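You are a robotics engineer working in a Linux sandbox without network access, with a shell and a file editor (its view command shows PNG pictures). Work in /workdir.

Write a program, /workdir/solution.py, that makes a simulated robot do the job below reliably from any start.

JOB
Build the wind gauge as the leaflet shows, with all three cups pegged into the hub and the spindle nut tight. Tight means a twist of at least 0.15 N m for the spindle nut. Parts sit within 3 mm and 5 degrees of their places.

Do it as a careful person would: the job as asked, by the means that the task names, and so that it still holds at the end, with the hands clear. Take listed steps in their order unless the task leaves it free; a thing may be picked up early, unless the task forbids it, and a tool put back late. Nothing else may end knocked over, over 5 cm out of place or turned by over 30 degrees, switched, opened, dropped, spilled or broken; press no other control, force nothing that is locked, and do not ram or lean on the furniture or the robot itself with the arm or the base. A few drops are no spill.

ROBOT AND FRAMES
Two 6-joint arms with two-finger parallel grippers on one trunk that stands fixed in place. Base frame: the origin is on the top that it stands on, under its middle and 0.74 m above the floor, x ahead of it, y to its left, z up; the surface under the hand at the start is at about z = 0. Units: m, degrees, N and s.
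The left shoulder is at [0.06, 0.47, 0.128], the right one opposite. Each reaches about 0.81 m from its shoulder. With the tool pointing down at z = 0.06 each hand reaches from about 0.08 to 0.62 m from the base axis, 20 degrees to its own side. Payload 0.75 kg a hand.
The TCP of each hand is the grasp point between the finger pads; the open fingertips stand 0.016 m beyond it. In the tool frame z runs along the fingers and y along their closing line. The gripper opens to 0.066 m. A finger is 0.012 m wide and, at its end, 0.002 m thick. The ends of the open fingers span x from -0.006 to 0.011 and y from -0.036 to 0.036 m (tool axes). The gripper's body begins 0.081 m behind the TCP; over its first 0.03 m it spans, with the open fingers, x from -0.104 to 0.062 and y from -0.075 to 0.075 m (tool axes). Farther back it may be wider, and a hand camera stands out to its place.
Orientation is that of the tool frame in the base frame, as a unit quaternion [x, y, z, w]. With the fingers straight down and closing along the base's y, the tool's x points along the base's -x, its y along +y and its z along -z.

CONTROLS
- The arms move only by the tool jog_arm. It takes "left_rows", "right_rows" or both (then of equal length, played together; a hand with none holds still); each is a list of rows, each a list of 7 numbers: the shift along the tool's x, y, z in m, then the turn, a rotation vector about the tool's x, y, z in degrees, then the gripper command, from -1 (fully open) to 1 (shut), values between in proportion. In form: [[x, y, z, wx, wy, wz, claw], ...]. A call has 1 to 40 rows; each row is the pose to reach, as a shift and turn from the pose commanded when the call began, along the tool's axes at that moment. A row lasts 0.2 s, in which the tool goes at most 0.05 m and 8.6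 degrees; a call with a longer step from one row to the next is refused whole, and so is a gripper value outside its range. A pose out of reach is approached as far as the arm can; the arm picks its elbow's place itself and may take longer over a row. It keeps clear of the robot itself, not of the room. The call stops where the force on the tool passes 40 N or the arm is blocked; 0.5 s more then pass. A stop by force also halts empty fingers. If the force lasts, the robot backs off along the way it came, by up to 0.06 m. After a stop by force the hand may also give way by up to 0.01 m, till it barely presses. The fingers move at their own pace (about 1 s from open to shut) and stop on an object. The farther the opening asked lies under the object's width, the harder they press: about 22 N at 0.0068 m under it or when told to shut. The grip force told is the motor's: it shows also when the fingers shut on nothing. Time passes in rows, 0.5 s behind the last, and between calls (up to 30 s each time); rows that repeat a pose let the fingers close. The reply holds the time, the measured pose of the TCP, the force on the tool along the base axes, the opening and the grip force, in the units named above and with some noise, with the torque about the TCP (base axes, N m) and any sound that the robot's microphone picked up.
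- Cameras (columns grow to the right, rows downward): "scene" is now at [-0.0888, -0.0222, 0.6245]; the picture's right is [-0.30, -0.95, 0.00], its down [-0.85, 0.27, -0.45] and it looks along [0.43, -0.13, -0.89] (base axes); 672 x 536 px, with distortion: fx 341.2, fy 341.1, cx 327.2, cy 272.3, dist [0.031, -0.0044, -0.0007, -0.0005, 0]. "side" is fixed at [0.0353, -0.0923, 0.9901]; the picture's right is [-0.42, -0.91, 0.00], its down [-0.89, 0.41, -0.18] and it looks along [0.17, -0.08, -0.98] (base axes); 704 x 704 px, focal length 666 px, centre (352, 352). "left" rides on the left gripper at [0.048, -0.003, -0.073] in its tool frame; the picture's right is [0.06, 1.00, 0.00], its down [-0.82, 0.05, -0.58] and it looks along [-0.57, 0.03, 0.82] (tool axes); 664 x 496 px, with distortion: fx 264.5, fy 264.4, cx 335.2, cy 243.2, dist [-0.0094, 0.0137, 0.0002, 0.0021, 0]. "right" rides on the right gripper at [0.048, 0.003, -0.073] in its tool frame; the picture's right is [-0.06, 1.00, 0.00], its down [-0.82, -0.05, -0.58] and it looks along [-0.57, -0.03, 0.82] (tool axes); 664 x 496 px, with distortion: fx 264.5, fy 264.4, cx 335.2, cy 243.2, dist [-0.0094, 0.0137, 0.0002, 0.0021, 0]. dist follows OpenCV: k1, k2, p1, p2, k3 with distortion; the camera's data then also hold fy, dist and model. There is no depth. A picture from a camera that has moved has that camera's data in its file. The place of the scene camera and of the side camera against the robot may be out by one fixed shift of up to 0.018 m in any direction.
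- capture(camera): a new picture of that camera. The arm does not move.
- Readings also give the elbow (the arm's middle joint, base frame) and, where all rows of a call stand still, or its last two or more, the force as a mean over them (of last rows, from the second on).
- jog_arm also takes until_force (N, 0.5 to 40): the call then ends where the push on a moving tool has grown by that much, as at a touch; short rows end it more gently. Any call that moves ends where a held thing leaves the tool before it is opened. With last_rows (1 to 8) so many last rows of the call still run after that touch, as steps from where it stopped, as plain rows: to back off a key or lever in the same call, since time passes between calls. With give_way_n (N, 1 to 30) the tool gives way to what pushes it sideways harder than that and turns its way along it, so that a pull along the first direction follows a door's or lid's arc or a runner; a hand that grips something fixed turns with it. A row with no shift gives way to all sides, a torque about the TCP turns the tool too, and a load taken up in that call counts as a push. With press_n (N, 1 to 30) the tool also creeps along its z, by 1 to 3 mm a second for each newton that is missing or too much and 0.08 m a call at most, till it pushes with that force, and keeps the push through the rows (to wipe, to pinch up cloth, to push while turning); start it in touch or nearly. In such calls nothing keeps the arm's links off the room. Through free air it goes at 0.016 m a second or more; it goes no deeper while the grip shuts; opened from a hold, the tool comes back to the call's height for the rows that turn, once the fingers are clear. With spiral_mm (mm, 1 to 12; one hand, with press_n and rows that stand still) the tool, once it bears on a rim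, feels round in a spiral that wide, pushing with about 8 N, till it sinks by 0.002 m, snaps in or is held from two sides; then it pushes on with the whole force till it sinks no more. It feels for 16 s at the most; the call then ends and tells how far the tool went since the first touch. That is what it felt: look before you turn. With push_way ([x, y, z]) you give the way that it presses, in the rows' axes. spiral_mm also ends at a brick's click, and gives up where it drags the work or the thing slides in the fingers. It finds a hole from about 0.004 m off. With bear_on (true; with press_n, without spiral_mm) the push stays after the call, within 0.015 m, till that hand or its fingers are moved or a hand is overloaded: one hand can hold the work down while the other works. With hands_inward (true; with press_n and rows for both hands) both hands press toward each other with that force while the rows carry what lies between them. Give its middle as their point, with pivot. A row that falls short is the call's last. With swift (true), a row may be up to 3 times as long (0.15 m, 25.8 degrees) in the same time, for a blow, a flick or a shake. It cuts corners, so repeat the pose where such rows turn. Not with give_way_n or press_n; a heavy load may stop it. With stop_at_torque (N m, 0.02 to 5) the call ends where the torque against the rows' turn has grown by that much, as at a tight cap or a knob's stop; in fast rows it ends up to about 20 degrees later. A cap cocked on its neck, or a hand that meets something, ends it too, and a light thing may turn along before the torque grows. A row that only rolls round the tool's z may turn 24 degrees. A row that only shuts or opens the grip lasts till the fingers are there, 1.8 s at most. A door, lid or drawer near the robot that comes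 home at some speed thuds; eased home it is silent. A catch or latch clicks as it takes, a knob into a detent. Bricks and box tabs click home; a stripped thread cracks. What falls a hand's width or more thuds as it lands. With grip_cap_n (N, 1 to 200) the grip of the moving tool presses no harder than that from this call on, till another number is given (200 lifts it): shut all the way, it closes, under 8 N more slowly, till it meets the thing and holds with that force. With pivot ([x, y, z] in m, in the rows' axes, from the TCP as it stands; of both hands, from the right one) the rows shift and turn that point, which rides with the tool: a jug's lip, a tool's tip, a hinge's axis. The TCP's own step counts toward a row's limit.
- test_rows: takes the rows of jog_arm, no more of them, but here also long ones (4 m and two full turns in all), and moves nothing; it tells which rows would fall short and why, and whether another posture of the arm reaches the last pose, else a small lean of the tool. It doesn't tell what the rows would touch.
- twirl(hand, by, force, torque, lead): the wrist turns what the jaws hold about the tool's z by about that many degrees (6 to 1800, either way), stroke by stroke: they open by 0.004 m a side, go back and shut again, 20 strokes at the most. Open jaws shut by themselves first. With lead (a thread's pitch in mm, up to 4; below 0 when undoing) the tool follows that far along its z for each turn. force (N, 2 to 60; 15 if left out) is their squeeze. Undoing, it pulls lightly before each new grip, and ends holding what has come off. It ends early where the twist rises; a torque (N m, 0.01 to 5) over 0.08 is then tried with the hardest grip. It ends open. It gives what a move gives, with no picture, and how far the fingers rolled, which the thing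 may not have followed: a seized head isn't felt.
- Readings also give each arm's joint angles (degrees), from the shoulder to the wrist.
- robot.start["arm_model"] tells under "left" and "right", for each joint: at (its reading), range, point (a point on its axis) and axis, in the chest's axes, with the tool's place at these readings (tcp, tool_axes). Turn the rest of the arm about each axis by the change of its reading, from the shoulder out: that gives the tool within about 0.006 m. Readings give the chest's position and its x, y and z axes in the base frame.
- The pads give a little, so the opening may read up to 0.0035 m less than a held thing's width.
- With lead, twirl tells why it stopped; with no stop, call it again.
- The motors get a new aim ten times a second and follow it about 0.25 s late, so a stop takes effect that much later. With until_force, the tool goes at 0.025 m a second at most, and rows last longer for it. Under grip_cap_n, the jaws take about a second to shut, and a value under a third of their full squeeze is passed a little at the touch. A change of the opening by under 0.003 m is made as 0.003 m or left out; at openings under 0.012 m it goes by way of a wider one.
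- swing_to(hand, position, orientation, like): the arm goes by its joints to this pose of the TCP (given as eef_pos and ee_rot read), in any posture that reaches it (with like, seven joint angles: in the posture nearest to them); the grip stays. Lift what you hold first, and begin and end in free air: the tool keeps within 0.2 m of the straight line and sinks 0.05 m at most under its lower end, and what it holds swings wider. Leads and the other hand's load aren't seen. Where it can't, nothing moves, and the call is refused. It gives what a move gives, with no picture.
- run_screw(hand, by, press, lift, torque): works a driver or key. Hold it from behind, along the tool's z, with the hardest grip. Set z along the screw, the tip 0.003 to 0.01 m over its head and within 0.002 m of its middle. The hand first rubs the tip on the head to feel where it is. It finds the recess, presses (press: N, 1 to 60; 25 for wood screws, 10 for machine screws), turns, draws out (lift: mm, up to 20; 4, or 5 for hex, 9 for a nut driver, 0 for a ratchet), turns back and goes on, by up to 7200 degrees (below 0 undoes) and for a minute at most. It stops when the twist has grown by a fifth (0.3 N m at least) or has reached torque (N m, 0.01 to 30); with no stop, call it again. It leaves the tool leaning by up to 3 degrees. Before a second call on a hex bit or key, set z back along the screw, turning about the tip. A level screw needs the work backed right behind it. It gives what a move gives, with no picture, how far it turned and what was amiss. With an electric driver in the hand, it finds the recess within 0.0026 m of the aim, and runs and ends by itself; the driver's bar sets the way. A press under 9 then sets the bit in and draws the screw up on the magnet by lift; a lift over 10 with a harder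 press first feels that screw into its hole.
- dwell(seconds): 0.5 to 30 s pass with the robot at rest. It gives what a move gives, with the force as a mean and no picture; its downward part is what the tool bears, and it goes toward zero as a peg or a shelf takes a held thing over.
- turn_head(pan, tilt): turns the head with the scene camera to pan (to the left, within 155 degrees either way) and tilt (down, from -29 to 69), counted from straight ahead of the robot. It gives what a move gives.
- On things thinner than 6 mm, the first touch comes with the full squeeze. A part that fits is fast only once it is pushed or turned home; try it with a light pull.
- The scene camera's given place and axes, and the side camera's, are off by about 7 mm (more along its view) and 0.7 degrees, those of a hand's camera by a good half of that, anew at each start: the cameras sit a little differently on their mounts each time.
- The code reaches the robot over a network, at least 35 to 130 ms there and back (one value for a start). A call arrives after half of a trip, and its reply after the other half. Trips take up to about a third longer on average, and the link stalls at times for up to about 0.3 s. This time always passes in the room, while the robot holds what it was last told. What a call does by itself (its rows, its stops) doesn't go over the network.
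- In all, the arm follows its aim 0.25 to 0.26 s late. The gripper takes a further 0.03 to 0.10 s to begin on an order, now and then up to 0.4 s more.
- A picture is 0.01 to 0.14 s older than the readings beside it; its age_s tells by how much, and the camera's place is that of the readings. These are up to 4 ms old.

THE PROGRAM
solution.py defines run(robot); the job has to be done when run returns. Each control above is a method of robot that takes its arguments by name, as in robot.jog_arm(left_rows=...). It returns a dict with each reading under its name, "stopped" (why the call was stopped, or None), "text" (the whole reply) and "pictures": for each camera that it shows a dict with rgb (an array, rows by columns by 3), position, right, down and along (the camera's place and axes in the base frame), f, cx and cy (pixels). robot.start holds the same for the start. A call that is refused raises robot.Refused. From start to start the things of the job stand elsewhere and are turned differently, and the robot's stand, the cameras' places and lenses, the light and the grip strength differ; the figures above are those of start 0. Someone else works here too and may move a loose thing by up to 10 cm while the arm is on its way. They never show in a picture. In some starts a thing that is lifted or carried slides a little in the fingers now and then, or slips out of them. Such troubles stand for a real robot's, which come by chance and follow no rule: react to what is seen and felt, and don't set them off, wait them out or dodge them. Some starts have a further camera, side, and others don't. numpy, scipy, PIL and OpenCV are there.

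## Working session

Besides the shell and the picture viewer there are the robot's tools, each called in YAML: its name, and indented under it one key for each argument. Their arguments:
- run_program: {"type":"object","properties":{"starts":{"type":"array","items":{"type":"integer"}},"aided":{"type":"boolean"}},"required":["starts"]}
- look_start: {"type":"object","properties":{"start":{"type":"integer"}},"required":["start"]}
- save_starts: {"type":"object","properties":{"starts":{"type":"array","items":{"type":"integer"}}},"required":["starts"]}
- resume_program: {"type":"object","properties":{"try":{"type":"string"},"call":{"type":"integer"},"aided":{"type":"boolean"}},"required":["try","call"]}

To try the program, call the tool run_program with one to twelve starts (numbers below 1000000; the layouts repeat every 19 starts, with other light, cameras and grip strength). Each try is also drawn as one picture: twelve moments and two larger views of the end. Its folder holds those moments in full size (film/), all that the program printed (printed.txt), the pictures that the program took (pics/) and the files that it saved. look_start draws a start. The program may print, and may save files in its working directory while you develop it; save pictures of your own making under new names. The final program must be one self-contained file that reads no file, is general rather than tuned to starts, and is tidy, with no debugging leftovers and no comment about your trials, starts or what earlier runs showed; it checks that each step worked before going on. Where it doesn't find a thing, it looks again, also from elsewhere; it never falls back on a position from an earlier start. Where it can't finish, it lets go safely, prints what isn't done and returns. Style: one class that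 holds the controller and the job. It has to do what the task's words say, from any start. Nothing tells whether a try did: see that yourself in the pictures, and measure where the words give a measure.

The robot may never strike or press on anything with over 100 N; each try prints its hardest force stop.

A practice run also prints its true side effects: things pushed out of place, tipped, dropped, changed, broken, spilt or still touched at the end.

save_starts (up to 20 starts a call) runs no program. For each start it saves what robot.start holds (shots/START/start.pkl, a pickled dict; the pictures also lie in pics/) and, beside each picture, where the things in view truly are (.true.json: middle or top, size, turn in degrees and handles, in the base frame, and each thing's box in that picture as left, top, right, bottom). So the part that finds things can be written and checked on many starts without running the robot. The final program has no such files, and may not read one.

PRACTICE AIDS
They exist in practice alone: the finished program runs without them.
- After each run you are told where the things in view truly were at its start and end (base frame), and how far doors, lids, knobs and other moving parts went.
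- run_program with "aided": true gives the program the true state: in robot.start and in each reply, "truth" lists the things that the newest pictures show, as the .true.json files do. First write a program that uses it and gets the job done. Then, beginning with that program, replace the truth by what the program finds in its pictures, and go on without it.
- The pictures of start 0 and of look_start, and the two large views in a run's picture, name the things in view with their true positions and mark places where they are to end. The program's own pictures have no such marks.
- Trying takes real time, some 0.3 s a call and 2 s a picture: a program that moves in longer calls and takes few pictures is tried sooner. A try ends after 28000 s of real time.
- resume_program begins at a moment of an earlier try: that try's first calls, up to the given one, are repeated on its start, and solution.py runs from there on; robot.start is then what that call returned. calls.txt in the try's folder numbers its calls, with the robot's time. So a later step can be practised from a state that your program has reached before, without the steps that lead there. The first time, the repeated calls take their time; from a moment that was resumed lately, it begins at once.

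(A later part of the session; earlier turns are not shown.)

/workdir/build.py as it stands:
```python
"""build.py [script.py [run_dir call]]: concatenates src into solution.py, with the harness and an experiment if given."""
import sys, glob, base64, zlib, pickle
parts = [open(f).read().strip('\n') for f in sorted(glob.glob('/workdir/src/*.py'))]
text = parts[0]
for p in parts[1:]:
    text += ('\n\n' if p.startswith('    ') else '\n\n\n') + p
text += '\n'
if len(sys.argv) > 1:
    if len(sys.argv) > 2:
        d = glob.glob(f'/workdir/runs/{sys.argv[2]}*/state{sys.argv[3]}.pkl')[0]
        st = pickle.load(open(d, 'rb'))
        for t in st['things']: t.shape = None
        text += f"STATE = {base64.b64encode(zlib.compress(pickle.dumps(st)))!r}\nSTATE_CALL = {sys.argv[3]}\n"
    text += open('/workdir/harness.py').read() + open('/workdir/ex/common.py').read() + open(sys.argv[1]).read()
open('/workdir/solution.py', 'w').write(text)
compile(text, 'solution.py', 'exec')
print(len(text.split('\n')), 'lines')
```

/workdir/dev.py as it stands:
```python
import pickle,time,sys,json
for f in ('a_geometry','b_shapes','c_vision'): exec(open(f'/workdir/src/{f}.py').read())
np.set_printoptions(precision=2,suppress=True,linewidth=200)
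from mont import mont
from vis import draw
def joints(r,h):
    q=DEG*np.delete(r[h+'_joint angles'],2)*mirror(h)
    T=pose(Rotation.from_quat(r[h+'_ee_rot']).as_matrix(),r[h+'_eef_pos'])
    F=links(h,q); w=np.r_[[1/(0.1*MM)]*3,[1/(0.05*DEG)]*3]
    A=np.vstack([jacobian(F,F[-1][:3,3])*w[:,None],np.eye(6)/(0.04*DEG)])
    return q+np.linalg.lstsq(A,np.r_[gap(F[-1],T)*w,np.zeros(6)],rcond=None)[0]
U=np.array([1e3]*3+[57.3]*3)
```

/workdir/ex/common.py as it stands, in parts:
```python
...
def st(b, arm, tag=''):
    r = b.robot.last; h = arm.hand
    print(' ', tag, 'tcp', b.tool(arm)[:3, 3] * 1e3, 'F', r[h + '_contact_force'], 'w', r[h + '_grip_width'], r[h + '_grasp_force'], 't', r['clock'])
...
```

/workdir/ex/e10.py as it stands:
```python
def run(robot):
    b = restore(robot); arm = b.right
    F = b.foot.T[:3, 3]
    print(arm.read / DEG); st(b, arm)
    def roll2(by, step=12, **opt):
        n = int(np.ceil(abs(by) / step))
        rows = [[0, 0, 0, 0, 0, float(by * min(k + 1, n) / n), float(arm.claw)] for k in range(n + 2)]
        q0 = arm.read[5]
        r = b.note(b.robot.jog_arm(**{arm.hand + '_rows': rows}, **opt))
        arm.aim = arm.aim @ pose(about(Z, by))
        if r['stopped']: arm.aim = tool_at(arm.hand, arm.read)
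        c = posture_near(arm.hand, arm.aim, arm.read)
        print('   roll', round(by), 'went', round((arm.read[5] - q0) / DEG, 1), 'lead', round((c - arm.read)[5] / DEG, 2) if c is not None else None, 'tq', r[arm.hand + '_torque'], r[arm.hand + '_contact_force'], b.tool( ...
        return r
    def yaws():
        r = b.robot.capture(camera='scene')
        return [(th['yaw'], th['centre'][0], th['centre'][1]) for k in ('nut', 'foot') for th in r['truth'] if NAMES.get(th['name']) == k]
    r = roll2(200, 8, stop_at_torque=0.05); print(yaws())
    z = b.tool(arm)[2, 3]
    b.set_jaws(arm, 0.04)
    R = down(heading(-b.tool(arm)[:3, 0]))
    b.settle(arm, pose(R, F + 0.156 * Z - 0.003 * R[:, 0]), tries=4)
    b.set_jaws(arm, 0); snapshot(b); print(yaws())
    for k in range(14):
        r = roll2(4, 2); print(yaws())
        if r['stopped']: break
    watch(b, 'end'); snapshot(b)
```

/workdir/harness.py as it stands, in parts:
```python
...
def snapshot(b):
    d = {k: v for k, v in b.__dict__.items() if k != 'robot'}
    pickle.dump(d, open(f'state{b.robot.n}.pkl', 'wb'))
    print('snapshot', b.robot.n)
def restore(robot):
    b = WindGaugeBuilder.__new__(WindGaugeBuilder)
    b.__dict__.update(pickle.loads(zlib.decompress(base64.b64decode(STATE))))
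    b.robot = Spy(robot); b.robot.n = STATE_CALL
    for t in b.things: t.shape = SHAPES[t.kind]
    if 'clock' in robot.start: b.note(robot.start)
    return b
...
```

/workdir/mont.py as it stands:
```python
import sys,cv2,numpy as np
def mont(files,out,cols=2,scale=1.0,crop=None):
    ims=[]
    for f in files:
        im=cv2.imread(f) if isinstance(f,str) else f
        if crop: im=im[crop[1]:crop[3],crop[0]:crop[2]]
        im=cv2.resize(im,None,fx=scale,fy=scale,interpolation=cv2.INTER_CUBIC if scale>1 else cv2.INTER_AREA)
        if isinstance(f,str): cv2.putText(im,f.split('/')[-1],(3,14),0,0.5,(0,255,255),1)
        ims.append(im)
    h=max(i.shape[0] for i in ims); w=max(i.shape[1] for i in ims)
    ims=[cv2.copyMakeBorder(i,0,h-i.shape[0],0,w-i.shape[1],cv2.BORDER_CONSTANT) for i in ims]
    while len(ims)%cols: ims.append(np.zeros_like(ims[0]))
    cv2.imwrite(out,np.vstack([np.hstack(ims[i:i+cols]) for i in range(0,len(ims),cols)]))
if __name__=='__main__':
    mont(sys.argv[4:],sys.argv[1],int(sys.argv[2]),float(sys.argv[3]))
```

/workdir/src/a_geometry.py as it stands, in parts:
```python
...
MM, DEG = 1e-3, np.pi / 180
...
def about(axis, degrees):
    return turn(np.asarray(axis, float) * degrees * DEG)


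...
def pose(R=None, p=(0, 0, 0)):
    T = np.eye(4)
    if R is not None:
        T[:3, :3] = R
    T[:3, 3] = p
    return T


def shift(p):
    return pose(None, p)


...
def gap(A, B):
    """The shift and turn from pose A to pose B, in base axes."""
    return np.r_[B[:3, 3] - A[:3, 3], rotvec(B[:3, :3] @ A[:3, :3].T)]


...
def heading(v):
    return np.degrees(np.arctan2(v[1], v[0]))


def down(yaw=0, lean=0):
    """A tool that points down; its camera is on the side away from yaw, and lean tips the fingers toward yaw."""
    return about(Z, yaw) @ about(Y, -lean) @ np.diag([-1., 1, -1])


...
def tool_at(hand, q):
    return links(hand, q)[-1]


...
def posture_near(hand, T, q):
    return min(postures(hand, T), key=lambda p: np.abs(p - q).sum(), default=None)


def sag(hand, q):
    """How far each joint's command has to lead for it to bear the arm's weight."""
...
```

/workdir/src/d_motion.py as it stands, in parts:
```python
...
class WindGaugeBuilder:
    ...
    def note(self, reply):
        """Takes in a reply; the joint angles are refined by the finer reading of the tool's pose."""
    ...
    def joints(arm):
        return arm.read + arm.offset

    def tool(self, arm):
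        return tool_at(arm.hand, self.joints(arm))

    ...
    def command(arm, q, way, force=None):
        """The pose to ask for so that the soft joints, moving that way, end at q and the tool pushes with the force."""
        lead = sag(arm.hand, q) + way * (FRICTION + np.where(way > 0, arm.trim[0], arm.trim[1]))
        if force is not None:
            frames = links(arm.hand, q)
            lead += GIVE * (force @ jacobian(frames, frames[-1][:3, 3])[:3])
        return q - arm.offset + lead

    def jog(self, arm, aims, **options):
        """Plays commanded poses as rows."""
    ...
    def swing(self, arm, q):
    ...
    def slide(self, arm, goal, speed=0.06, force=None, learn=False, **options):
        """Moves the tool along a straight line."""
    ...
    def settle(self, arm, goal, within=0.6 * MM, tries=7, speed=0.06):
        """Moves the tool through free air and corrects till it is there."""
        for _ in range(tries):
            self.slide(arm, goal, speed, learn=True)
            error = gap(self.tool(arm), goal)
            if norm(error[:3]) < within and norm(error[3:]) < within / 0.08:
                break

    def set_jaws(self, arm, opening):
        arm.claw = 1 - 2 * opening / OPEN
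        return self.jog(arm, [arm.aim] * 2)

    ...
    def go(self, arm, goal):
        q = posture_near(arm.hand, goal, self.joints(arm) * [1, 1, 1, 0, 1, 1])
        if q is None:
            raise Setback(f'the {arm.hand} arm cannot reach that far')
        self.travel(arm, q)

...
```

```bash
cd /workdir; cut -c1-200 runs/019_start0/printed.txt
```

```text
[  56.77   29.84   60.44    0.23   88.42 -159.32]
   tcp [335.69 -50.56 154.86] F [-2.2, -6.0, 1.0] w 0.025 22.0 t 433.7
  STOP 351 jog_arm stopped in row 15 (right hand): the torque grew by the amount asked; the commanded pose is now the measured one
  TEXT 351 jog_arm stopped in row 15 (right hand): the torque grew by the amount asked; the commanded pose is now the measured one
   roll 200 went 110.8 lead -0.0 tq [0.05, -0.07, -0.3] [-2.1, -2.9, 0.8] [334.87 -50.45 154.68] 0.0242
[(-150.0, 0.337, -0.05), (-90.0, 0.337, -0.05)]
snapshot 358
[(-150.0, 0.337, -0.05), (-90.0, 0.337, -0.05)]
   roll 4 went 3.2 lead 1.56 tq [-0.15, 0.08, 0.38] [2.6, 3.1, 4.9] [333.97 -47.01 159.61] 0.0245
[(-150.0, 0.337, -0.05), (-90.0, 0.337, -0.05)]
   roll 4 went 3.8 lead 1.72 tq [0.21, -0.06, 0.41] [-4.0, -8.8, -0.2] [334.2  -47.   159.64] 0.0245
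[(-153.0, 0.337, -0.05), (-90.0, 0.337, -0.05)]
   roll 4 went 4.2 lead 1.54 tq [-0.07, 0.12, 0.4] [0.1, -0.3, 1.4] [334.47 -47.02 159.48] 0.0245
[(-157.0, 0.337, -0.05), (-90.0, 0.337, -0.05)]
   roll 4 went 3.8 lead 1.76 tq [-0.08, 0.06, 0.37] [4.3, 4.8, 5.4] [334.57 -46.61 159.19] 0.0247
[(-157.0, 0.337, -0.05), (-90.0, 0.337, -0.05)]
   roll 4 went 4.2 lead 1.53 tq [-0.21, 0.08, 0.3] [7.7, 10.5, 8.1] [334.79 -47.09 159.12] 0.025
[(-157.0, 0.337, -0.05), (-90.0, 0.337, -0.05)]
   roll 4 went 3.9 lead 1.66 tq [0.01, -0.17, 0.3] [-0.8, -1.9, 2.3] [335.21 -47.81 159.09] 0.025
[(-157.0, 0.337, -0.05), (-90.0, 0.337, -0.05)]
   roll 4 went 4.4 lead 1.23 tq [0.26, -0.05, 0.24] [-5.3, -10.2, 0.1] [335.46 -48.01 159.08] 0.025
[(-157.0, 0.337, -0.05), (-90.0, 0.337, -0.05)]
   roll 4 went 4.0 lead 1.24 tq [-0.15, 0.09, 0.21] [4.3, 4.2, 3.3] [335.64 -47.89 158.89] 0.0247
[(-157.0, 0.337, -0.05), (-90.0, 0.337, -0.05)]
   roll 4 went 3.8 lead 1.48 tq [-0.11, 0.11, 0.25] [4.4, 3.8, 3.6] [335.84 -47.93 159.01] 0.0245
[(-157.0, 0.337, -0.05), (-90.0, 0.337, -0.05)]
   roll 4 went 3.9 lead 1.59 tq [-0.12, 0.1, 0.31] [4.5, 3.5, 4.4] [336.06 -47.99 158.9 ] 0.0245
[(-158.0, 0.337, -0.05), (-90.0, 0.337, -0.05)]
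   roll 4 went 3.8 lead 1.81 tq [0.03, -0.15, 0.4] [1.0, 0.1, 1.8] [336.28 -48.27 158.84] 0.0247
[(-158.0, 0.337, -0.05), (-90.0, 0.337, -0.05)]
   roll 4 went 4.2 lead 1.61 tq [-0.11, 0.15, 0.34] [3.8, 3.2, 3.5] [336.42 -48.27 158.72] 0.025
[(-158.0, 0.337, -0.05), (-90.0, 0.337, -0.05)]
   roll 4 went 4.3 lead 1.35 tq [-0.09, 0.05, 0.3] [5.9, 5.1, 5.3] [336.52 -48.33 158.56] 0.025
[(-158.0, 0.337, -0.05), (-90.0, 0.337, -0.05)]
   roll 4 went 3.9 lead 1.43 tq [-0.14, 0.13, 0.27] [5.6, 5.9, 5.2] [336.72 -48.54 158.45] 0.025
[(-158.0, 0.337, -0.05), (-90.0, 0.337, -0.05)]
snapshot 389
```

```bash
cd /workdir; cat > t12.py <<'EOF'
from dev import *
q=np.array([56.77,29.84,60.44,0.23,88.42,-50])*DEG
s=sag('right',q); print(s/DEG, gap(tool_at('right',q),tool_at('right',q+s))*U)
EOF
python3 t12.py
python3 - <<'EOF'
s=open('/workdir/ex/e10.py').read()
s=s[:s.index("    r = roll2(200, 8, stop_at")]
s+='''    b.set_jaws(arm, 0.04)
    R = down(heading(-b.tool(arm)[:3, 0]) - 90)
    b.settle(arm, pose(R, F + 0.156 * Z - 0.0025 * R[:, 0]), tries=5)
    b.set_jaws(arm, 0); print(yaws())
    def step(by):
        P = shift(b.tool(arm)[:3, 3] + 0.0025 * b.tool(arm)[:3, 0])
        c0 = posture_near(arm.hand, arm.aim, arm.read); q0 = arm.read
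        r = b.jog(arm, [arm.aim @ shift(0.0025 * X) @ pose(about(Z, by * k)) @ shift(-0.0025 * X) for k in (0.5, 1, 1, 1)])
        c = posture_near(arm.hand, arm.aim, arm.read)
        print(round((arm.read[5] - q0[5]) / DEG, 1), 'lead', round((c - arm.read)[5] / DEG, 2), 'tq', r['right_torque'][2], b.tool(arm)[:3, 3] * 1e3, yaws())
    for by in [12] * 4 + [3] * 24 + [-3] * 12: step(by)
    snapshot(b)
'''
open('/workdir/ex/e10.py','w').write(s)
EOF
python3 build.py ex/e10.py 018_start0 350
```

```text
[ 0.   -1.2  -0.57  0.11 -0.02  0.  ] [ 0.38  1.27 13.66  1.56 -0.89 -0.  ]
850 lines
```

resume_program:
  try: "018_start0"
  call: 350
  aided: true

```text
start 0: the program ran to its end; ended at 502 s after 88 calls; force stops 0; side effects: wind nut is still touched; picture: runs/020_start0/film.png
truly, at the start (base frame, m): ball bearing middle [0.23, -0.413, 0.007], turned 104.0 degrees; rotor hub middle [0.312, -0.266, 0.024], turned -89.0 degrees; wind cup middle [0.129, -0.029, 0.009], turned -35.0 degrees; wind cup middle [0.318, 0.162, 0.033], turned -91.0 degrees; wind cup middle [0.231, 0.132, 0.017], turned -99.0 degrees; rain cap middle [0.309, -0.184, 0.012], turned 102.0 degrees; spindle nut middle [0.162, -0.112, 0.007], turned -138.0 degrees; wind gauge foot middle [0.337, -0.05, 0.076], turned -90.0 degrees; wind gauge cup board middle [0.316, 0.168, 0.015], turned -91.0 degrees; wind gauge leaflet middle [0.603, -0.064, 0.133], turned -91.0 degrees; wind gauge hub board middle [0.317, -0.276, 0.012], turned -89.0 degrees
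truly, at the end (base frame, m): ball bearing middle [0.337, -0.05, 0.087], turned 133.0 degrees; rotor hub middle [0.337, -0.05, 0.11], turned -50.0 degrees; wind cup middle [0.129, -0.029, 0.009], turned -35.0 degrees; wind cup middle [0.318, 0.162, 0.033], turned -91.0 degrees; wind cup middle [0.368, 0.007, 0.117], turned 70.0 degrees; rain cap middle [0.309, -0.184, 0.012], turned 102.0 degrees; spindle nut middle [0.337, -0.05, 0.145], turned -127.0 degrees; wind gauge foot middle [0.337, -0.05, 0.076], turned -90.0 degrees; wind gauge cup board middle [0.316, 0.168, 0.015], turned -91.0 degrees; wind gauge leaflet middle [0.603, -0.064, 0.133], turned -91.0 degrees; wind gauge hub board middle [0.317, -0.276, 0.012], turned -89.0 degrees
0.337, -0.05), (-90.0, 0.337, -0.05)]
2.7 lead 0.59 tq 0.21 [336.99 -49.34 155.58] [(-135.0, 0.337, -0.05), (-90.0, 0.337, -0.05)]
3.1 lead 0.45 tq 0.22 [337.09 -49.38 155.62] [(-138.0, 0.337, -0.05), (-90.0, 0.337, -0.05)]
2.8 lead 0.66 tq 0.26 [337.16 -49.53 155.59] [(-140.0, 0.337, -0.05), (-90.0, 0.337, -0.05)]
3.0 lead 0.62 tq 0.25 [336.9  -49.76 155.66] [(-140.0, 0.337, -0.05), (-90.0, 0.337, -0.05)]
3.0 lead 0.56 tq 0.25 [337.01 -49.78 155.66] [(-140.0, 0.337, -0.05), (-90.0, 0.337, -0.05)]
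3.3 lead 0.27 tq 0.18 [337.23 -49.83 155.73] [(-140.0, 0.337, -0.05), (-90.0, 0.337, -0.05)]
2.4 lead 0.82 tq 0.2 [337.3  -50.04 155.75] [(-140.0, 0.337, -0.05), (-90.0, 0.337, -0.05)]
3.3 lead 0.55 tq 0.28 [337.11 -50.27 155.79] [(-142.0, 0.337, -0.05), (-90.0, 0.337, -0.05)]
2.9 lead 0.69 tq 0.32 [337.24 -50.31 155.79] [(-144.0, 0.337, -0.05), (-90.0, 0.337, -0.05)]
3.0 lead 0.7 tq 0.34 [337.25 -50.25 155.86] [(-146.0, 0.337, -0.05), (-90.0, 0.337, -0.05)]
3.2 lead 0.52 tq 0.31 [337.4  -50.41 155.84] [(-149.0, 0.337, -0.05), (-90.0, 0.337, -0.05)]
2.6 lead 0.9 tq 0.39 [337.39 -50.58 155.82] [(-150.0, 0.337, -0.05), (-90.0, 0.337, -0.05)]
2.9 lead 0.96 tq 0.39 [337.51 -50.69 155.89] [(-153.0, 0.337, -0.05), (-90.0, 0.337, -0.05)]
3.0 lead 0.95 tq 0.37 [337.6  -50.78 155.85] [(-156.0, 0.337, -0.05), (-90.0, 0.337, -0.05)]
-1.6 lead -0.44 tq -0.28 [337.51 -50.77 155.85] [(-155.0, 0.337, -0.05), (-90.0, 0.337, -0.05)]
-2.6 lead -0.84 tq -0.34 [337.2  -50.69 155.88] [(-155.0, 0.337, -0.05), (-90.0, 0.337, -0.05)]
-3.2 lead -0.68 tq -0.38 [336.99 -50.63 155.85] [(-154.0, 0.337, -0.05), (-90.0, 0.337, -0.05)]
-3.0 lead -0.67 tq -0.42 [336.93 -50.58 155.97] [(-152.0, 0.337, -0.05), (-90.0, 0.337, -0.05)]
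-2.9 lead -0.8 tq -0.36 [336.82 -50.37 155.99] [(-149.0, 0.337, -0.05), (-90.0, 0.337, -0.05)]
-3.2 lead -0.57 tq -0.32 [336.84 -50.22 156.03] [(-145.0, 0.337, -0.05), (-90.0, 0.337, -0.05)]
-2.9 lead -0.65 tq -0.28 [336.79 -50.18 156.  ] [(-143.0, 0.337, -0.05), (-90.0, 0.337, -0.05)]
-3.1 lead -0.55 tq -0.27 [336.72 -50.07 156.02] [(-140.0, 0.337, -0.05), (-90.0, 0.337, -0.05)]
-3.1 lead -0.4 tq -0.22 [336.69 -50.1  155.99] [(-136.0, 0.337, -0.05), (-90.0, 0.337, -0.05)]
-3.2 lead -0.22 tq -0.17 [336.73 -49.97 156.03] [(-133.0, 0.337, -0.05), (-90.0, 0.337, -0.05)]
-3.1 lead -0.11 tq -0.16 [336.63 -49.95 155.97] [(-130.0, 0.337, -0.05), (-90.0, 0.337, -0.05)]
-2.8 lead -0.28 tq -0.14 [336.51 -49.84 155.98] [(-127.0, 0.337, -0.05), (-90.0, 0.337, -0.05)]
snapshot 438
```

```bash
cd /workdir; cut -c1-200 runs/020_start0/printed.txt | head -32
```

```text
[  56.77   29.84   60.44    0.23   88.42 -159.32]
   tcp [335.69 -50.56 154.86] F [-2.2, -6.0, 1.0] w 0.025 22.0 t 433.7
[(-55.0, 0.337, -0.05), (-90.0, 0.337, -0.05)]
11.2 lead 0.5 tq 0.16 [333.75 -48.15 155.74] [(-66.0, 0.337, -0.05), (-90.0, 0.337, -0.05)]
11.8 lead 0.67 tq 0.17 [334.2 -48.3 155.8] [(-78.0, 0.337, -0.05), (-90.0, 0.337, -0.05)]
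12.3 lead 0.3 tq 0.13 [334.96 -48.12 155.67] [(-90.0, 0.337, -0.05), (-90.0, 0.337, -0.05)]
12.0 lead 0.27 tq 0.12 [335.45 -48.32 155.83] [(-102.0, 0.337, -0.05), (-90.0, 0.337, -0.05)]
2.9 lead 0.31 tq 0.15 [335.53 -48.32 155.84] [(-105.0, 0.337, -0.05), (-90.0, 0.337, -0.05)]
3.0 lead 0.29 tq 0.16 [335.75 -48.36 155.86] [(-108.0, 0.337, -0.05), (-90.0, 0.337, -0.05)]
2.9 lead 0.34 tq 0.14 [335.87 -48.5  155.84] [(-111.0, 0.337, -0.05), (-90.0, 0.337, -0.05)]
3.2 lead 0.13 tq 0.15 [336.18 -48.51 155.81] [(-114.0, 0.337, -0.05), (-90.0, 0.337, -0.05)]
2.8 lead 0.3 tq 0.15 [336.36 -48.52 155.78] [(-117.0, 0.337, -0.05), (-90.0, 0.337, -0.05)]
3.2 lead 0.13 tq 0.11 [336.44 -48.59 155.79] [(-120.0, 0.337, -0.05), (-90.0, 0.337, -0.05)]
2.7 lead 0.37 tq 0.17 [336.48 -48.74 155.72] [(-123.0, 0.337, -0.05), (-90.0, 0.337, -0.05)]
3.0 lead 0.4 tq 0.15 [336.68 -48.74 155.73] [(-126.0, 0.337, -0.05), (-90.0, 0.337, -0.05)]
2.9 lead 0.48 tq 0.1 [336.73 -49.04 155.59] [(-129.0, 0.337, -0.05), (-90.0, 0.337, -0.05)]
3.1 lead 0.33 tq 0.13 [336.88 -49.22 155.6 ] [(-132.0, 0.337, -0.05), (-90.0, 0.337, -0.05)]
2.7 lead 0.59 tq 0.21 [336.99 -49.34 155.58] [(-135.0, 0.337, -0.05), (-90.0, 0.337, -0.05)]
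3.1 lead 0.45 tq 0.22 [337.09 -49.38 155.62] [(-138.0, 0.337, -0.05), (-90.0, 0.337, -0.05)]
2.8 lead 0.66 tq 0.26 [337.16 -49.53 155.59] [(-140.0, 0.337, -0.05), (-90.0, 0.337, -0.05)]
3.0 lead 0.62 tq 0.25 [336.9  -49.76 155.66] [(-140.0, 0.337, -0.05), (-90.0, 0.337, -0.05)]
3.0 lead 0.56 tq 0.25 [337.01 -49.78 155.66] [(-140.0, 0.337, -0.05), (-90.0, 0.337, -0.05)]
3.3 lead 0.27 tq 0.18 [337.23 -49.83 155.73] [(-140.0, 0.337, -0.05), (-90.0, 0.337, -0.05)]
2.4 lead 0.82 tq 0.2 [337.3  -50.04 155.75] [(-140.0, 0.337, -0.05), (-90.0, 0.337, -0.05)]
3.3 lead 0.55 tq 0.28 [337.11 -50.27 155.79] [(-142.0, 0.337, -0.05), (-90.0, 0.337, -0.05)]
2.9 lead 0.69 tq 0.32 [337.24 -50.31 155.79] [(-144.0, 0.337, -0.05), (-90.0, 0.337, -0.05)]
3.0 lead 0.7 tq 0.34 [337.25 -50.25 155.86] [(-146.0, 0.337, -0.05), (-90.0, 0.337, -0.05)]
3.2 lead 0.52 tq 0.31 [337.4  -50.41 155.84] [(-149.0, 0.337, -0.05), (-90.0, 0.337, -0.05)]
2.6 lead 0.9 tq 0.39 [337.39 -50.58 155.82] [(-150.0, 0.337, -0.05), (-90.0, 0.337, -0.05)]
2.9 lead 0.96 tq 0.39 [337.51 -50.69 155.89] [(-153.0, 0.337, -0.05), (-90.0, 0.337, -0.05)]
3.0 lead 0.95 tq 0.37 [337.6  -50.78 155.85] [(-156.0, 0.337, -0.05), (-90.0, 0.337, -0.05)]
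-1.6 lead -0.44 tq -0.28 [337.51 -50.77 155.85] [(-155.0, 0.337, -0.05), (-90.0, 0.337, -0.05)]
```

```bash
cd /workdir; cat > ex/e11.py <<'EOF'
def run(robot):
    b = restore(robot); arm = b.right
    goal = pose(down(20), [0.3, -0.3, 0.2])
    def show(tag): print(tag, gap(goal, b.tool(arm)) * U, 'lead', (posture_near(arm.hand, arm.aim, arm.read) - arm.read) / DEG)
    b.go(arm, shift(0.03 * Z) @ goal); b.swing(arm, posture_near('right', goal, b.joints(arm))); show('swing')
    b.settle(arm, goal); show('settle')
    b.slide(arm, shift(0.03 * Z) @ goal); b.slide(arm, goal); show('slide')
    for opt in (dict(until_force=0.5), dict(stop_at_torque=0.02)):
        rows = [[0, 0, -0.002 * k * ('until_force' in opt), 0, 0, 20. * min(k, 4) * ('until_force' not in opt), -1.] for k in range(1, 15)]
        r = b.note(b.robot.jog_arm(right_rows=rows, **opt)); show('stop')
        if r['stopped']: arm.aim = tool_at(arm.hand, b.command(arm, b.joints(arm), np.zeros(6)))
        else: arm.aim = arm.aim @ pose(about(Z, rows[-1][5]), rows[-1][:3])
        b.jog(arm, [arm.aim] * 8); show('rest')
        b.slide(arm, shift(0.03 * Z) @ goal); b.slide(arm, goal); show('slide')
        b.go(arm, shift(0.03 * Z) @ goal); b.swing(arm, posture_near('right', goal, b.joints(arm))); show('swing')
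    # grip-loss stop and table touch
    g2 = pose(down(20), [0.2, -0.25, 0.03]); goal = g2
    b.go(arm, g2); b.set_jaws(arm, 0); b.settle(arm, g2); show('settle')
    r = b.slide(arm, shift(-0.03 * Z) @ g2, 0.015, until_force=3); show('touch'); st(b, arm)
    b.jog(arm, [arm.aim] * 8); show('rest'); st(b, arm)
    b.slide(arm, shift(0.03 * Z) @ goal); b.slide(arm, goal); show('slide')
    b.go(arm, shift(0.03 * Z) @ goal); b.swing(arm, posture_near('right', goal, b.joints(arm))); show('swing')
    b.settle(arm, g2)
    for z in (0.018, 0.016, 0.014, 0.012, 0.010, 0.008):
        b.slide(arm, pose(down(20), [0.2, -0.25, z]), 0.02); print(z, end=' '); st(b, arm)
EOF
python3 build.py ex/e11.py 007_start0 36
```

```text
846 lines
```

resume_program:
  try: "007_start0"
  call: 36
  aided: true

```text
start 0: the program ran to its end; ended at 108 s after 41 calls; force stops 3, the hardest at 51 N; side effects: none; picture: runs/021_start0/film.png
truly, at the start (base frame, m): ball bearing middle [0.23, -0.413, 0.007], turned 104.0 degrees; rotor hub middle [0.312, -0.266, 0.024], turned -89.0 degrees; wind cup middle [0.129, -0.029, 0.009], turned -35.0 degrees; wind cup middle [0.318, 0.162, 0.033], turned -91.0 degrees; wind cup middle [0.231, 0.132, 0.017], turned -99.0 degrees; rain cap middle [0.309, -0.184, 0.012], turned 102.0 degrees; spindle nut middle [0.162, -0.112, 0.007], turned -138.0 degrees; wind gauge foot middle [0.337, -0.05, 0.076], turned -90.0 degrees; wind gauge cup board middle [0.316, 0.168, 0.015], turned -91.0 degrees; wind gauge leaflet middle [0.603, -0.064, 0.133], turned -91.0 degrees; wind gauge hub board middle [0.317, -0.276, 0.012], turned -89.0 degrees
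truly, at the end (base frame, m): ball bearing middle [0.23, -0.413, 0.007], turned 104.0 degrees; rotor hub middle [0.312, -0.265, 0.024], turned -89.0 degrees; wind cup middle [0.129, -0.029, 0.009], turned -35.0 degrees; wind cup middle [0.318, 0.162, 0.033], turned -91.0 degrees; wind cup middle [0.231, 0.132, 0.017], turned -99.0 degrees; rain cap middle [0.309, -0.183, 0.012], turned 102.0 degrees; spindle nut middle [0.162, -0.112, 0.007], turned -138.0 degrees; wind gauge hub board middle [0.317, -0.275, 0.012], turned -89.0 degrees; wind gauge foot middle [0.337, -0.05, 0.076], turned -90.0 degrees; wind gauge cup board middle [0.316, 0.168, 0.015], turned -91.0 degrees; wind gauge leaflet middle [0.603, -0.064, 0.133], turned -91.0 degrees
og_arm stopped in row 3 (right hand): the force on the tool changed by as much as was asked; the commanded pose now lies on the row's line, as far along as the tool got
  TEXT 65 jog_arm stopped in row 3 (right hand): the force on the tool changed by as much as was asked; the commanded pose now lies on the row's line, as far along as the tool got
touch [-1.92 -1.98 -2.36 -0.42  0.46  0.35] lead [ 0.   -0.52 -0.42 -0.06 -0.01  0.  ]
   tcp [ 198.08 -251.98   27.64] F [-0.2, 1.1, -3.9] w 0.0 17.4 t 91.7
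rest [-1.73 -2.82 -2.28 -0.67  0.42  0.48] lead [ 0.01 -0.53 -0.4   0.17 -0.23 -0.01]
   tcp [ 198.27 -252.82   27.72] F [1.4, 1.4, -3.4] w 0.0 17.5 t 93.8
slide [ 0.11 -0.61  1.02 -0.01 -0.18 -0.07] lead [ 0.08  0.05 -0.08  0.36 -0.27 -0.5 ]
swing [ 0.28  0.04  1.09 -0.   -0.17  0.26] lead [ 0.18 -0.05  0.05 -0.05 -0.31  0.11]
0.018    tcp [ 199.83 -250.07   23.23] F [-1.2, -2.9, 23.1] w 0.0 16.7 t 100.6
0.016    tcp [ 199.84 -249.89   23.11] F [-5.3, -7.7, 29.2] w 0.0 17.4 t 101.8
0.014    tcp [ 199.92 -249.81   23.12] F [-6.4, -8.4, 32.1] w 0.0 17.6 t 103.1
  STOP 75 jog_arm stopped in row 4 (right hand): the force on the tool passed its limit at 43 N (the readings are from after the stop); the commanded pose is now the measured one
  TEXT 75 jog_arm stops so far: 1, the hardest at 43 N | stopped in row 4 (right hand): the force on the tool passed its limit at 43 N (the readings are from after the stop); the commanded pose is now the measured one
0.012    tcp [ 199.85 -248.37   23.48] F [-0.4, 0.9, -0.9] w 0.0 0.1 t 104.7
  STOP 76 jog_arm stopped in row 5 (right hand): the force on the tool passed its limit at 51 N (the readings are from after the stop); the commanded pose is now the measured one
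  TEXT 76 jog_arm stops so far: 2, the hardest at 51 N | stopped in row 5 (right hand): the force on the tool passed its limit at 51 N (the readings are from after the stop); the commanded pose is now the measured one
0.01    tcp [ 200.67 -248.76   23.41] F [-0.9, -0.1, 1.7] w 0.0002 0.4 t 106.2
  STOP 77 jog_arm stopped in row 5 (right hand): the force on the tool passed its limit at 50 N (the readings are from after the stop); the commanded pose is now the measured one
  TEXT 77 jog_arm stops so far: 3, the hardest at 51 N | stopped in row 5 (right hand): the force on the tool passed its limit at 50 N (the readings are from after the stop); the commanded pose is now the measured one
0.008    tcp [ 200.88 -248.58   23.42] F [-1.1, 0.1, 1.8] w 0.0002 0.5 t 107.6
```

```bash
cd /workdir; cut -c1-200 runs/021_start0/printed.txt | head -32
```

```text
swing [ 0.31  0.49 -0.77  0.11 -0.01 -0.07] lead [ 0.25 -0.05 -0.22 -0.22  0.06 -0.35]
settle [ 0.7  -0.1  -0.9  -0.18 -0.   -0.  ] lead [ 0.01 -1.06 -0.44  0.24 -0.09  0.06]
slide [ 0.19 -0.61  0.77 -0.17 -0.11  0.28] lead [ 0.03 -0.2  -0.04  0.07 -0.25  0.08]
  STOP 48 jog_arm stopped in row 2 (right hand): the force on the tool changed by as much as was asked; the commanded pose now lies on the row's line, as far along as the tool got
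  TEXT 48 jog_arm stopped in row 2 (right hand): the force on the tool changed by as much as was asked; the commanded pose now lies on the row's line, as far along as the tool got
stop [-0.22 -1.22  0.8  -0.33  0.08  0.26] lead [ 0.06 -0.23 -0.    0.09 -0.51  0.1 ]
rest [-0.14 -1.22  0.88 -0.33  0.06  0.25] lead [ 0.01 -0.53 -0.55 -0.04 -0.02  0.  ]
slide [-0.46 -0.53 -0.29 -0.23  0.33  0.13] lead [ 0.13 -0.39 -0.06 -0.14 -0.45  0.07]
swing [-0.18  0.34  0.88  0.   -0.07  0.09] lead [-0.34 -0.2  -0.02 -0.1  -0.21 -0.31]
stop [  0.57  -1.53  -1.77  -0.44  -0.25 -79.69] lead [ -0.15  -0.43  -0.3    0.19  -0.09 -79.93]
rest [  0.57  -1.53  -1.86  -0.45  -0.24 -79.69] lead [-0.15 -0.44 -0.31  0.19 -0.09  0.07]
slide [-0.3   0.16 -0.14  0.1   0.1   0.12] lead [ 0.25 -0.24 -0.17 -0.28 -0.1   0.41]
swing [-0.33  0.16  1.35  0.16 -0.27  0.03] lead [-0.32  0.02 -0.15  0.24 -0.05 -0.35]
settle [-0.12 -0.17  0.01 -0.01  0.05 -0.19] lead [-0.05 -0.49 -0.49  0.14 -0.13 -0.29]
  STOP 65 jog_arm stopped in row 3 (right hand): the force on the tool changed by as much as was asked; the commanded pose now lies on the row's line, as far along as the tool got
  TEXT 65 jog_arm stopped in row 3 (right hand): the force on the tool changed by as much as was asked; the commanded pose now lies on the row's line, as far along as the tool got
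touch [-1.92 -1.98 -2.36 -0.42  0.46  0.35] lead [ 0.   -0.52 -0.42 -0.06 -0.01  0.  ]
   tcp [ 198.08 -251.98   27.64] F [-0.2, 1.1, -3.9] w 0.0 17.4 t 91.7
rest [-1.73 -2.82 -2.28 -0.67  0.42  0.48] lead [ 0.01 -0.53 -0.4   0.17 -0.23 -0.01]
   tcp [ 198.27 -252.82   27.72] F [1.4, 1.4, -3.4] w 0.0 17.5 t 93.8
slide [ 0.11 -0.61  1.02 -0.01 -0.18 -0.07] lead [ 0.08  0.05 -0.08  0.36 -0.27 -0.5 ]
swing [ 0.28  0.04  1.09 -0.   -0.17  0.26] lead [ 0.18 -0.05  0.05 -0.05 -0.31  0.11]
0.018    tcp [ 199.83 -250.07   23.23] F [-1.2, -2.9, 23.1] w 0.0 16.7 t 100.6
0.016    tcp [ 199.84 -249.89   23.11] F [-5.3, -7.7, 29.2] w 0.0 17.4 t 101.8
0.014    tcp [ 199.92 -249.81   23.12] F [-6.4, -8.4, 32.1] w 0.0 17.6 t 103.1
  STOP 75 jog_arm stopped in row 4 (right hand): the force on the tool passed its limit at 43 N (the readings are from after the stop); the commanded pose is now the measured one
  TEXT 75 jog_arm stops so far: 1, the hardest at 43 N | stopped in row 4 (right hand): the force on the tool passed its limit at 43 N (the readings are from after the stop); the commanded pose is now
0.012    tcp [ 199.85 -248.37   23.48] F [-0.4, 0.9, -0.9] w 0.0 0.1 t 104.7
  STOP 76 jog_arm stopped in row 5 (right hand): the force on the tool passed its limit at 51 N (the readings are from after the stop); the commanded pose is now the measured one
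  TEXT 76 jog_arm stops so far: 2, the hardest at 51 N | stopped in row 5 (right hand): the force on the tool passed its limit at 51 N (the readings are from after the stop); the commanded pose is now
0.01    tcp [ 200.67 -248.76   23.41] F [-0.9, -0.1, 1.7] w 0.0002 0.4 t 106.2
  STOP 77 jog_arm stopped in row 5 (right hand): the force on the tool passed its limit at 50 N (the readings are from after the stop); the commanded pose is now the measured one
```

```bash
cd /workdir
python3 - <<'EOF'
import cv2,numpy as np
fs=['014_start0/o0256_pre','014_start0/o0264_hold','014_start0/o0270_hold','016_start0/o0251_pre','016_start0/o0258_hold','016_start0/o0268_hold']
ims=[cv2.imread(f'/workdir/runs/{f}.jpg')[330:730,430:900] for f in fs]
cv2.imwrite('/workdir/v/a.jpg',np.vstack([np.hstack(ims[:3]),np.hstack(ims[3:])]))
EOF
grep -n "nut\|hold" runs/016_start0/printed.txt | head -20 | cut -c1-200
```

```text
5: hold [ 0.36 -1.07  0.23 -0.04 -0.27 -0.14] 0.96875 [-0.17 -0.15 17.86]
6: hold [ 0.09  0.01 -0.05 -0.07 -0.04  0.27] 1.0 [-0.08 -0.14 17.81]
17: seen nut [-2.48  1.35 -1.63  2.43 -0.61  0.61] 1.0
18: seen nut [-2.39  1.78 -2.33  2.34 -0.91 -0.26] 0.8095238095238095
21: hold [-1.58 -0.47  1.26  0.23 -0.93 -0.06] 0.7090909090909091 [-2.92 -0.24 20.58]
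22: hold [-0.55 -0.    0.58  0.29  0.21 -0.12] 0.8113207547169812 [-3.48 -0.24 21.15]
28:   truth spindle nut [0.341, -0.049, 0.158] -26.0 5
34:   truth spindle nut [0.342, -0.053, 0.158] 63.0 3
43:   truth spindle nut [0.487, -0.118, 0.007] 34.0 180
51:   truth spindle nut [0.487, -0.118, 0.007] 34.0 180
61:   truth spindle nut [0.487, -0.118, 0.007] 34.0 180
71:   truth spindle nut [0.487, -0.118, 0.007] 34.0 180
84:   truth spindle nut [0.487, -0.118, 0.007] 34.0 180
95:   truth spindle nut [0.487, -0.118, 0.007] 34.0 180
105:   truth spindle nut [0.487, -0.118, 0.007] 34.0 180
```

View /workdir/v/a.jpg

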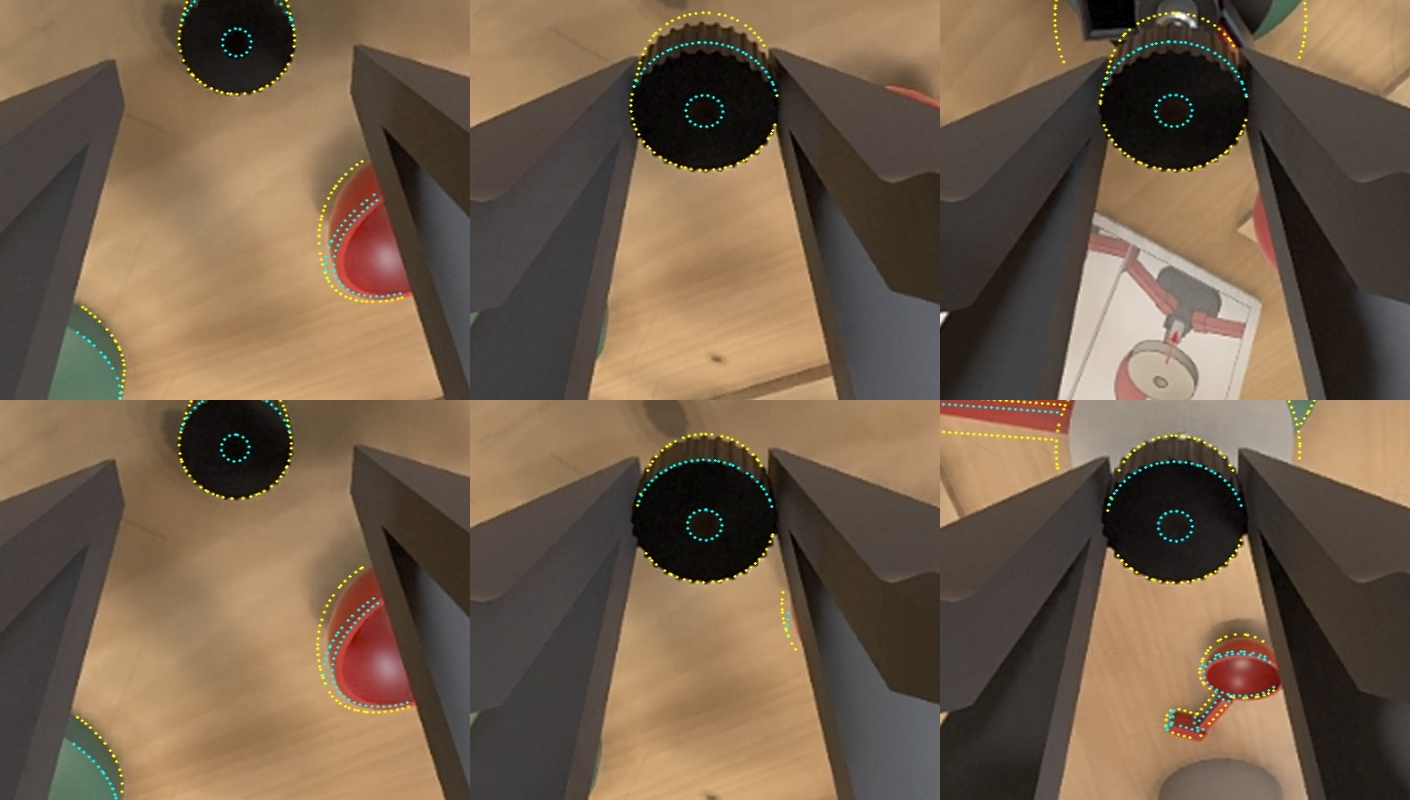

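```bash
cd /workdir; ls runs/016_start0/pics | tail -22 | tr '\n' ' '; python3 - <<'EOF'
import cv2,numpy as np
fs=['014_start0/o0275_nut','016_start0/o0274_nut','016_start0/o0278_nut','018_start0/o0356_end']
ims=[cv2.resize(cv2.imread(f'/workdir/runs/{f}.jpg')[250:650,430:930],None,fx=1.4,fy=1.4) for f in fs]
cv2.imwrite('/workdir/v/a.jpg',np.vstack([np.hstack(ims[:2]),np.hstack(ims[2:])]))
EOF
```

```text
323_left.json 323_left.png 324_scene.json 324_scene.png 328_scene.json 328_scene.png 338_scene.json 338_scene.png 348_scene.json 348_scene.png 356_scene.json 356_scene.png 366_scene.json 366_scene.png 376_scene.json 376_scene.png 386_scene.json 386_scene.png 396_scene.json 396_scene.png 404_left.json 404_left.png 
```

View /workdir/v/a.jpg

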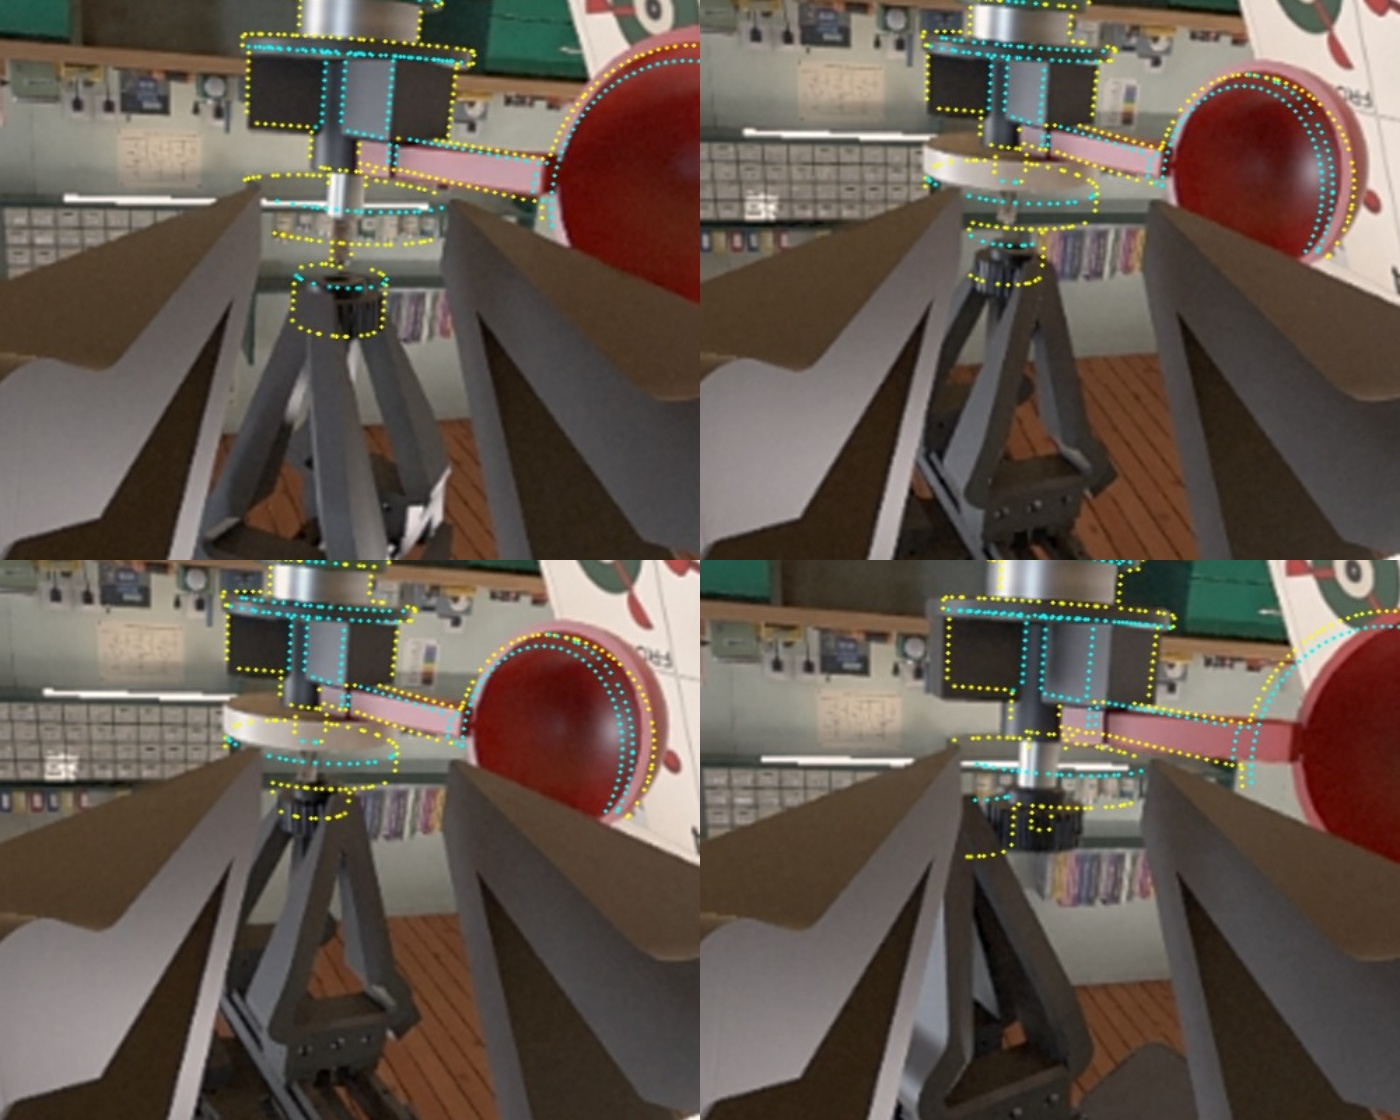

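```bash
cd /workdir; cat > layouts.py <<'EOF'
import json
def things(s):
    d={}
    for c in ['scene','side','left','right']:
        try: L=json.load(open(f'/workdir/shots/{s}/pics/000_{c}.true.json'))['things']
        except FileNotFoundError: continue
        for th in L: d[(th['name'],tuple(th['centre']))]=th
    return list(d.values())
if __name__=='__main__':
    for s in range(19):
        T=things(s); out=[]
        for key in ('foot','leaflet','hub board','cup board','bearing','cap','nut','wind cup'):
            for t in T:
                if t['name'].endswith(key) and not (key=='wind cup' and t['tilt']<45):
                    c=t['centre']; out.append(f"{key.replace('wind ','')[:3]}({c[0]*100:.0f},{c[1]*100:.0f}"+(f",z{c[2]*1000:.0f}" if key in('bearing','cap','nut','wind cup') and c[2]>0.0095 else '')+(f" y{t['yaw']:.0f}" if key in('leaflet','hub board','cup board','wind cup') else '')+(f" t{t['tilt']}" if t['tilt'] not in (0,90) else '')+')')
        print(s,' '.join(out))
EOF
python3 layouts.py; python3 - <<'EOF'
import pickle
for s in (0,1,5,9,13):
    r=pickle.load(open(f'/workdir/shots/{s}/start.pkl','rb')); print(r['left_eef_pos'],r['right_eef_pos'],r['head pan, tilt'],list(r['pictures']))
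EOF
```

```text
0 foo(34,-5) lea(60,-6 y-91) hub(32,-28 y-89) cup(32,17 y-91) bea(23,-41) cap(31,-18,z12 t12) nut(16,-11) cup(13,-3 y-35) cup(23,13,z17 y-99)
1 foo(34,-5) lea(60,-5 y-90) hub(32,-30 y-88) cup(34,19 y-90) bea(35,-15) cap(21,-30,z14) nut(20,-16) cup(12,-3 y-36) cup(46,23,z24 y33)
2 foo(34,-15) hub(33,-38 y-94) cup(34,7 y-92) bea(23,-19) cap(45,-43,z14) nut(31,-57) cup(21,-3 y17) cup(29,24 y-179)
3 foo(34,-5) lea(61,-6 y-89) hub(34,-29 y-90) cup(34,19 y-90) bea(24,-22,z15) cap(25,-43) nut(18,-16) cup(23,4 y13) cup(18,17,z15 y11)
4 foo(34,-10) lea(61,-12 y-88) hub(34,-34 y-90) cup(34,14 y-90) bea(40,-48) cap(42,-29,z14) nut(17,-20) cup(15,-2 y-40) cup(28,25 y177)
5 foo(29,-5) lea(56,-5 y-89) hub(29,-29 y-90) cup(28,19 y-96) bea(29,-17) cap(40,2) nut(7,-11) cup(20,30,z10 y177 t107) cup(13,15,z15 y-53)
6 foo(34,-15) lea(60,-15 y-90) hub(33,-41 y-101) cup(34,9 y-90) bea(23,-10) cap(42,-38,z14) nut(24,-18) cup(29,-3 y57) cup(41,-5 y-18)
7 foo(34,-15) lea(60,-15 y-91) hub(33,-38 y-91) cup(34,9 y-90) bea(39,-37,z15) cap(27,-53) nut(19,-32,z15) cup(25,-10 y82) cup(15,12 y-79)
8 foo(34,-5) lea(60,-8 y-90) hub(34,-29 y-90) cup(34,19 y-90) bea(41,-30,z15) cap(32,-42) nut(18,-36,z11 t46) cup(22,5 y147) cup(7,12 y66)
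9 foo(34,-10) lea(61,-10 y-88) hub(34,-34 y-90) cup(34,14 y-90) bea(36,-20) cap(24,-27,z14) nut(46,-14) cup(15,-18 y16) cup(42,3 y170)
10 foo(34,-5) lea(61,-7 y-91) hub(34,-29 y-90) cup(34,19 y-90) bea(42,-19) cap(35,-42) nut(23,-13) cup(52,21,z11 y69 t107) cup(15,-2 y-70)
11 hub(28,-29 y-90) cup(29,19 y-90) bea(35,-38,z13 t29) cap(16,-15) nut(25,-44) cup(24,4 y-20) cup(15,13,z15 y44)
12 foo(34,-5) lea(61,-3 y-89) hub(34,-29 y-90) cup(31,18 y-88) bea(33,-43) cap(20,-6) nut(45,-12) cup(14,14 y-62) cup(43,27,z12 y41)
13 foo(34,-5) lea(61,-4 y-89) hub(33,-29 y-92) cup(33,18 y-94) bea(32,-16) cap(21,-4) nut(48,-32,z15) cup(18,7 y38) cup(41,9,z12 y-137)
14 foo(34,-5) lea(61,-4 y-88) hub(32,-30 y-82) cup(33,18 y-90) bea(35,-15) cap(26,-22,z12 t13) nut(30,-39,z11 t44) cup(16,15,z12 y-118) cup(37,7 y-178)
15 foo(34,-10) lea(60,-9 y-91) hub(32,-33 y-89) cup(31,13 y-86) bea(45,-6) cap(23,-32,z14) nut(18,-10) cup(38,5,z12 y-102) cup(12,6 y-64)
16 foo(34,-5) lea(61,-7 y-91) hub(34,-29 y-90) cup(31,17 y-92) bea(18,-37,z13 t29) cap(11,-27) nut(14,-11) cup(20,3 y-114) cup(39,18,z19 y119 t74)
17 foo(34,-5) lea(61,-4 y-90) hub(32,-30 y-87) cup(34,19 y-90) bea(44,-10) cap(18,-8) nut(22,-31,z15) cup(31,5 y-22) cup(15,4 y-161)
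18 foo(34,-5) lea(61,-6 y-92) hub(33,-30 y-84) cup(32,17 y-89) bea(42,-35,z15) cap(43,-23,z14) nut(48,-36,z15) cup(18,21,z12 y161) cup(42,16,z17 y-163)
[0.2876, 0.0009, 0.2191] [0.3903, -0.4427, 0.2986] [-17.3, 63.3] ['scene', 'right', 'left', 'side']
[0.3439, 0.0782, 0.2195] [0.3764, -0.2363, 0.2217] [-8.4, 58.6] ['scene', 'right', 'left', 'side']
[0.3576, 0.2162, 0.2212] [0.3339, -0.1086, 0.2201] [-6.1, 68.8] ['scene', 'right', 'left', 'side']
[0.2868, -0.0054, 0.2192] [0.3375, -0.3628, 0.2625] [-7.4, 54.4] ['scene', 'right', 'left', 'side']
[0.3501, 0.0417, 0.219] [0.2879, -0.2063, 0.2869] [-17.3, 53.9] ['scene', 'right', 'left', 'side']
```

```bash
cd /workdir; ls runs/007_start0/pics | grep png | tr '\n' ' '; python3 mont.py v/a.jpg 3 0.75 $(ls runs/007_start0/pics/*right.png | head -6) $(ls runs/007_start0/pics/*left.png | head -6)
```

```text
000_left.png 000_right.png 000_scene.png 000_side.png 005_right.png 008_right.png 012_right.png 016_right.png 019_right.png 023_right.png 028_left.png 032_left.png 035_left.png 039_left.png 042_left.png 
```

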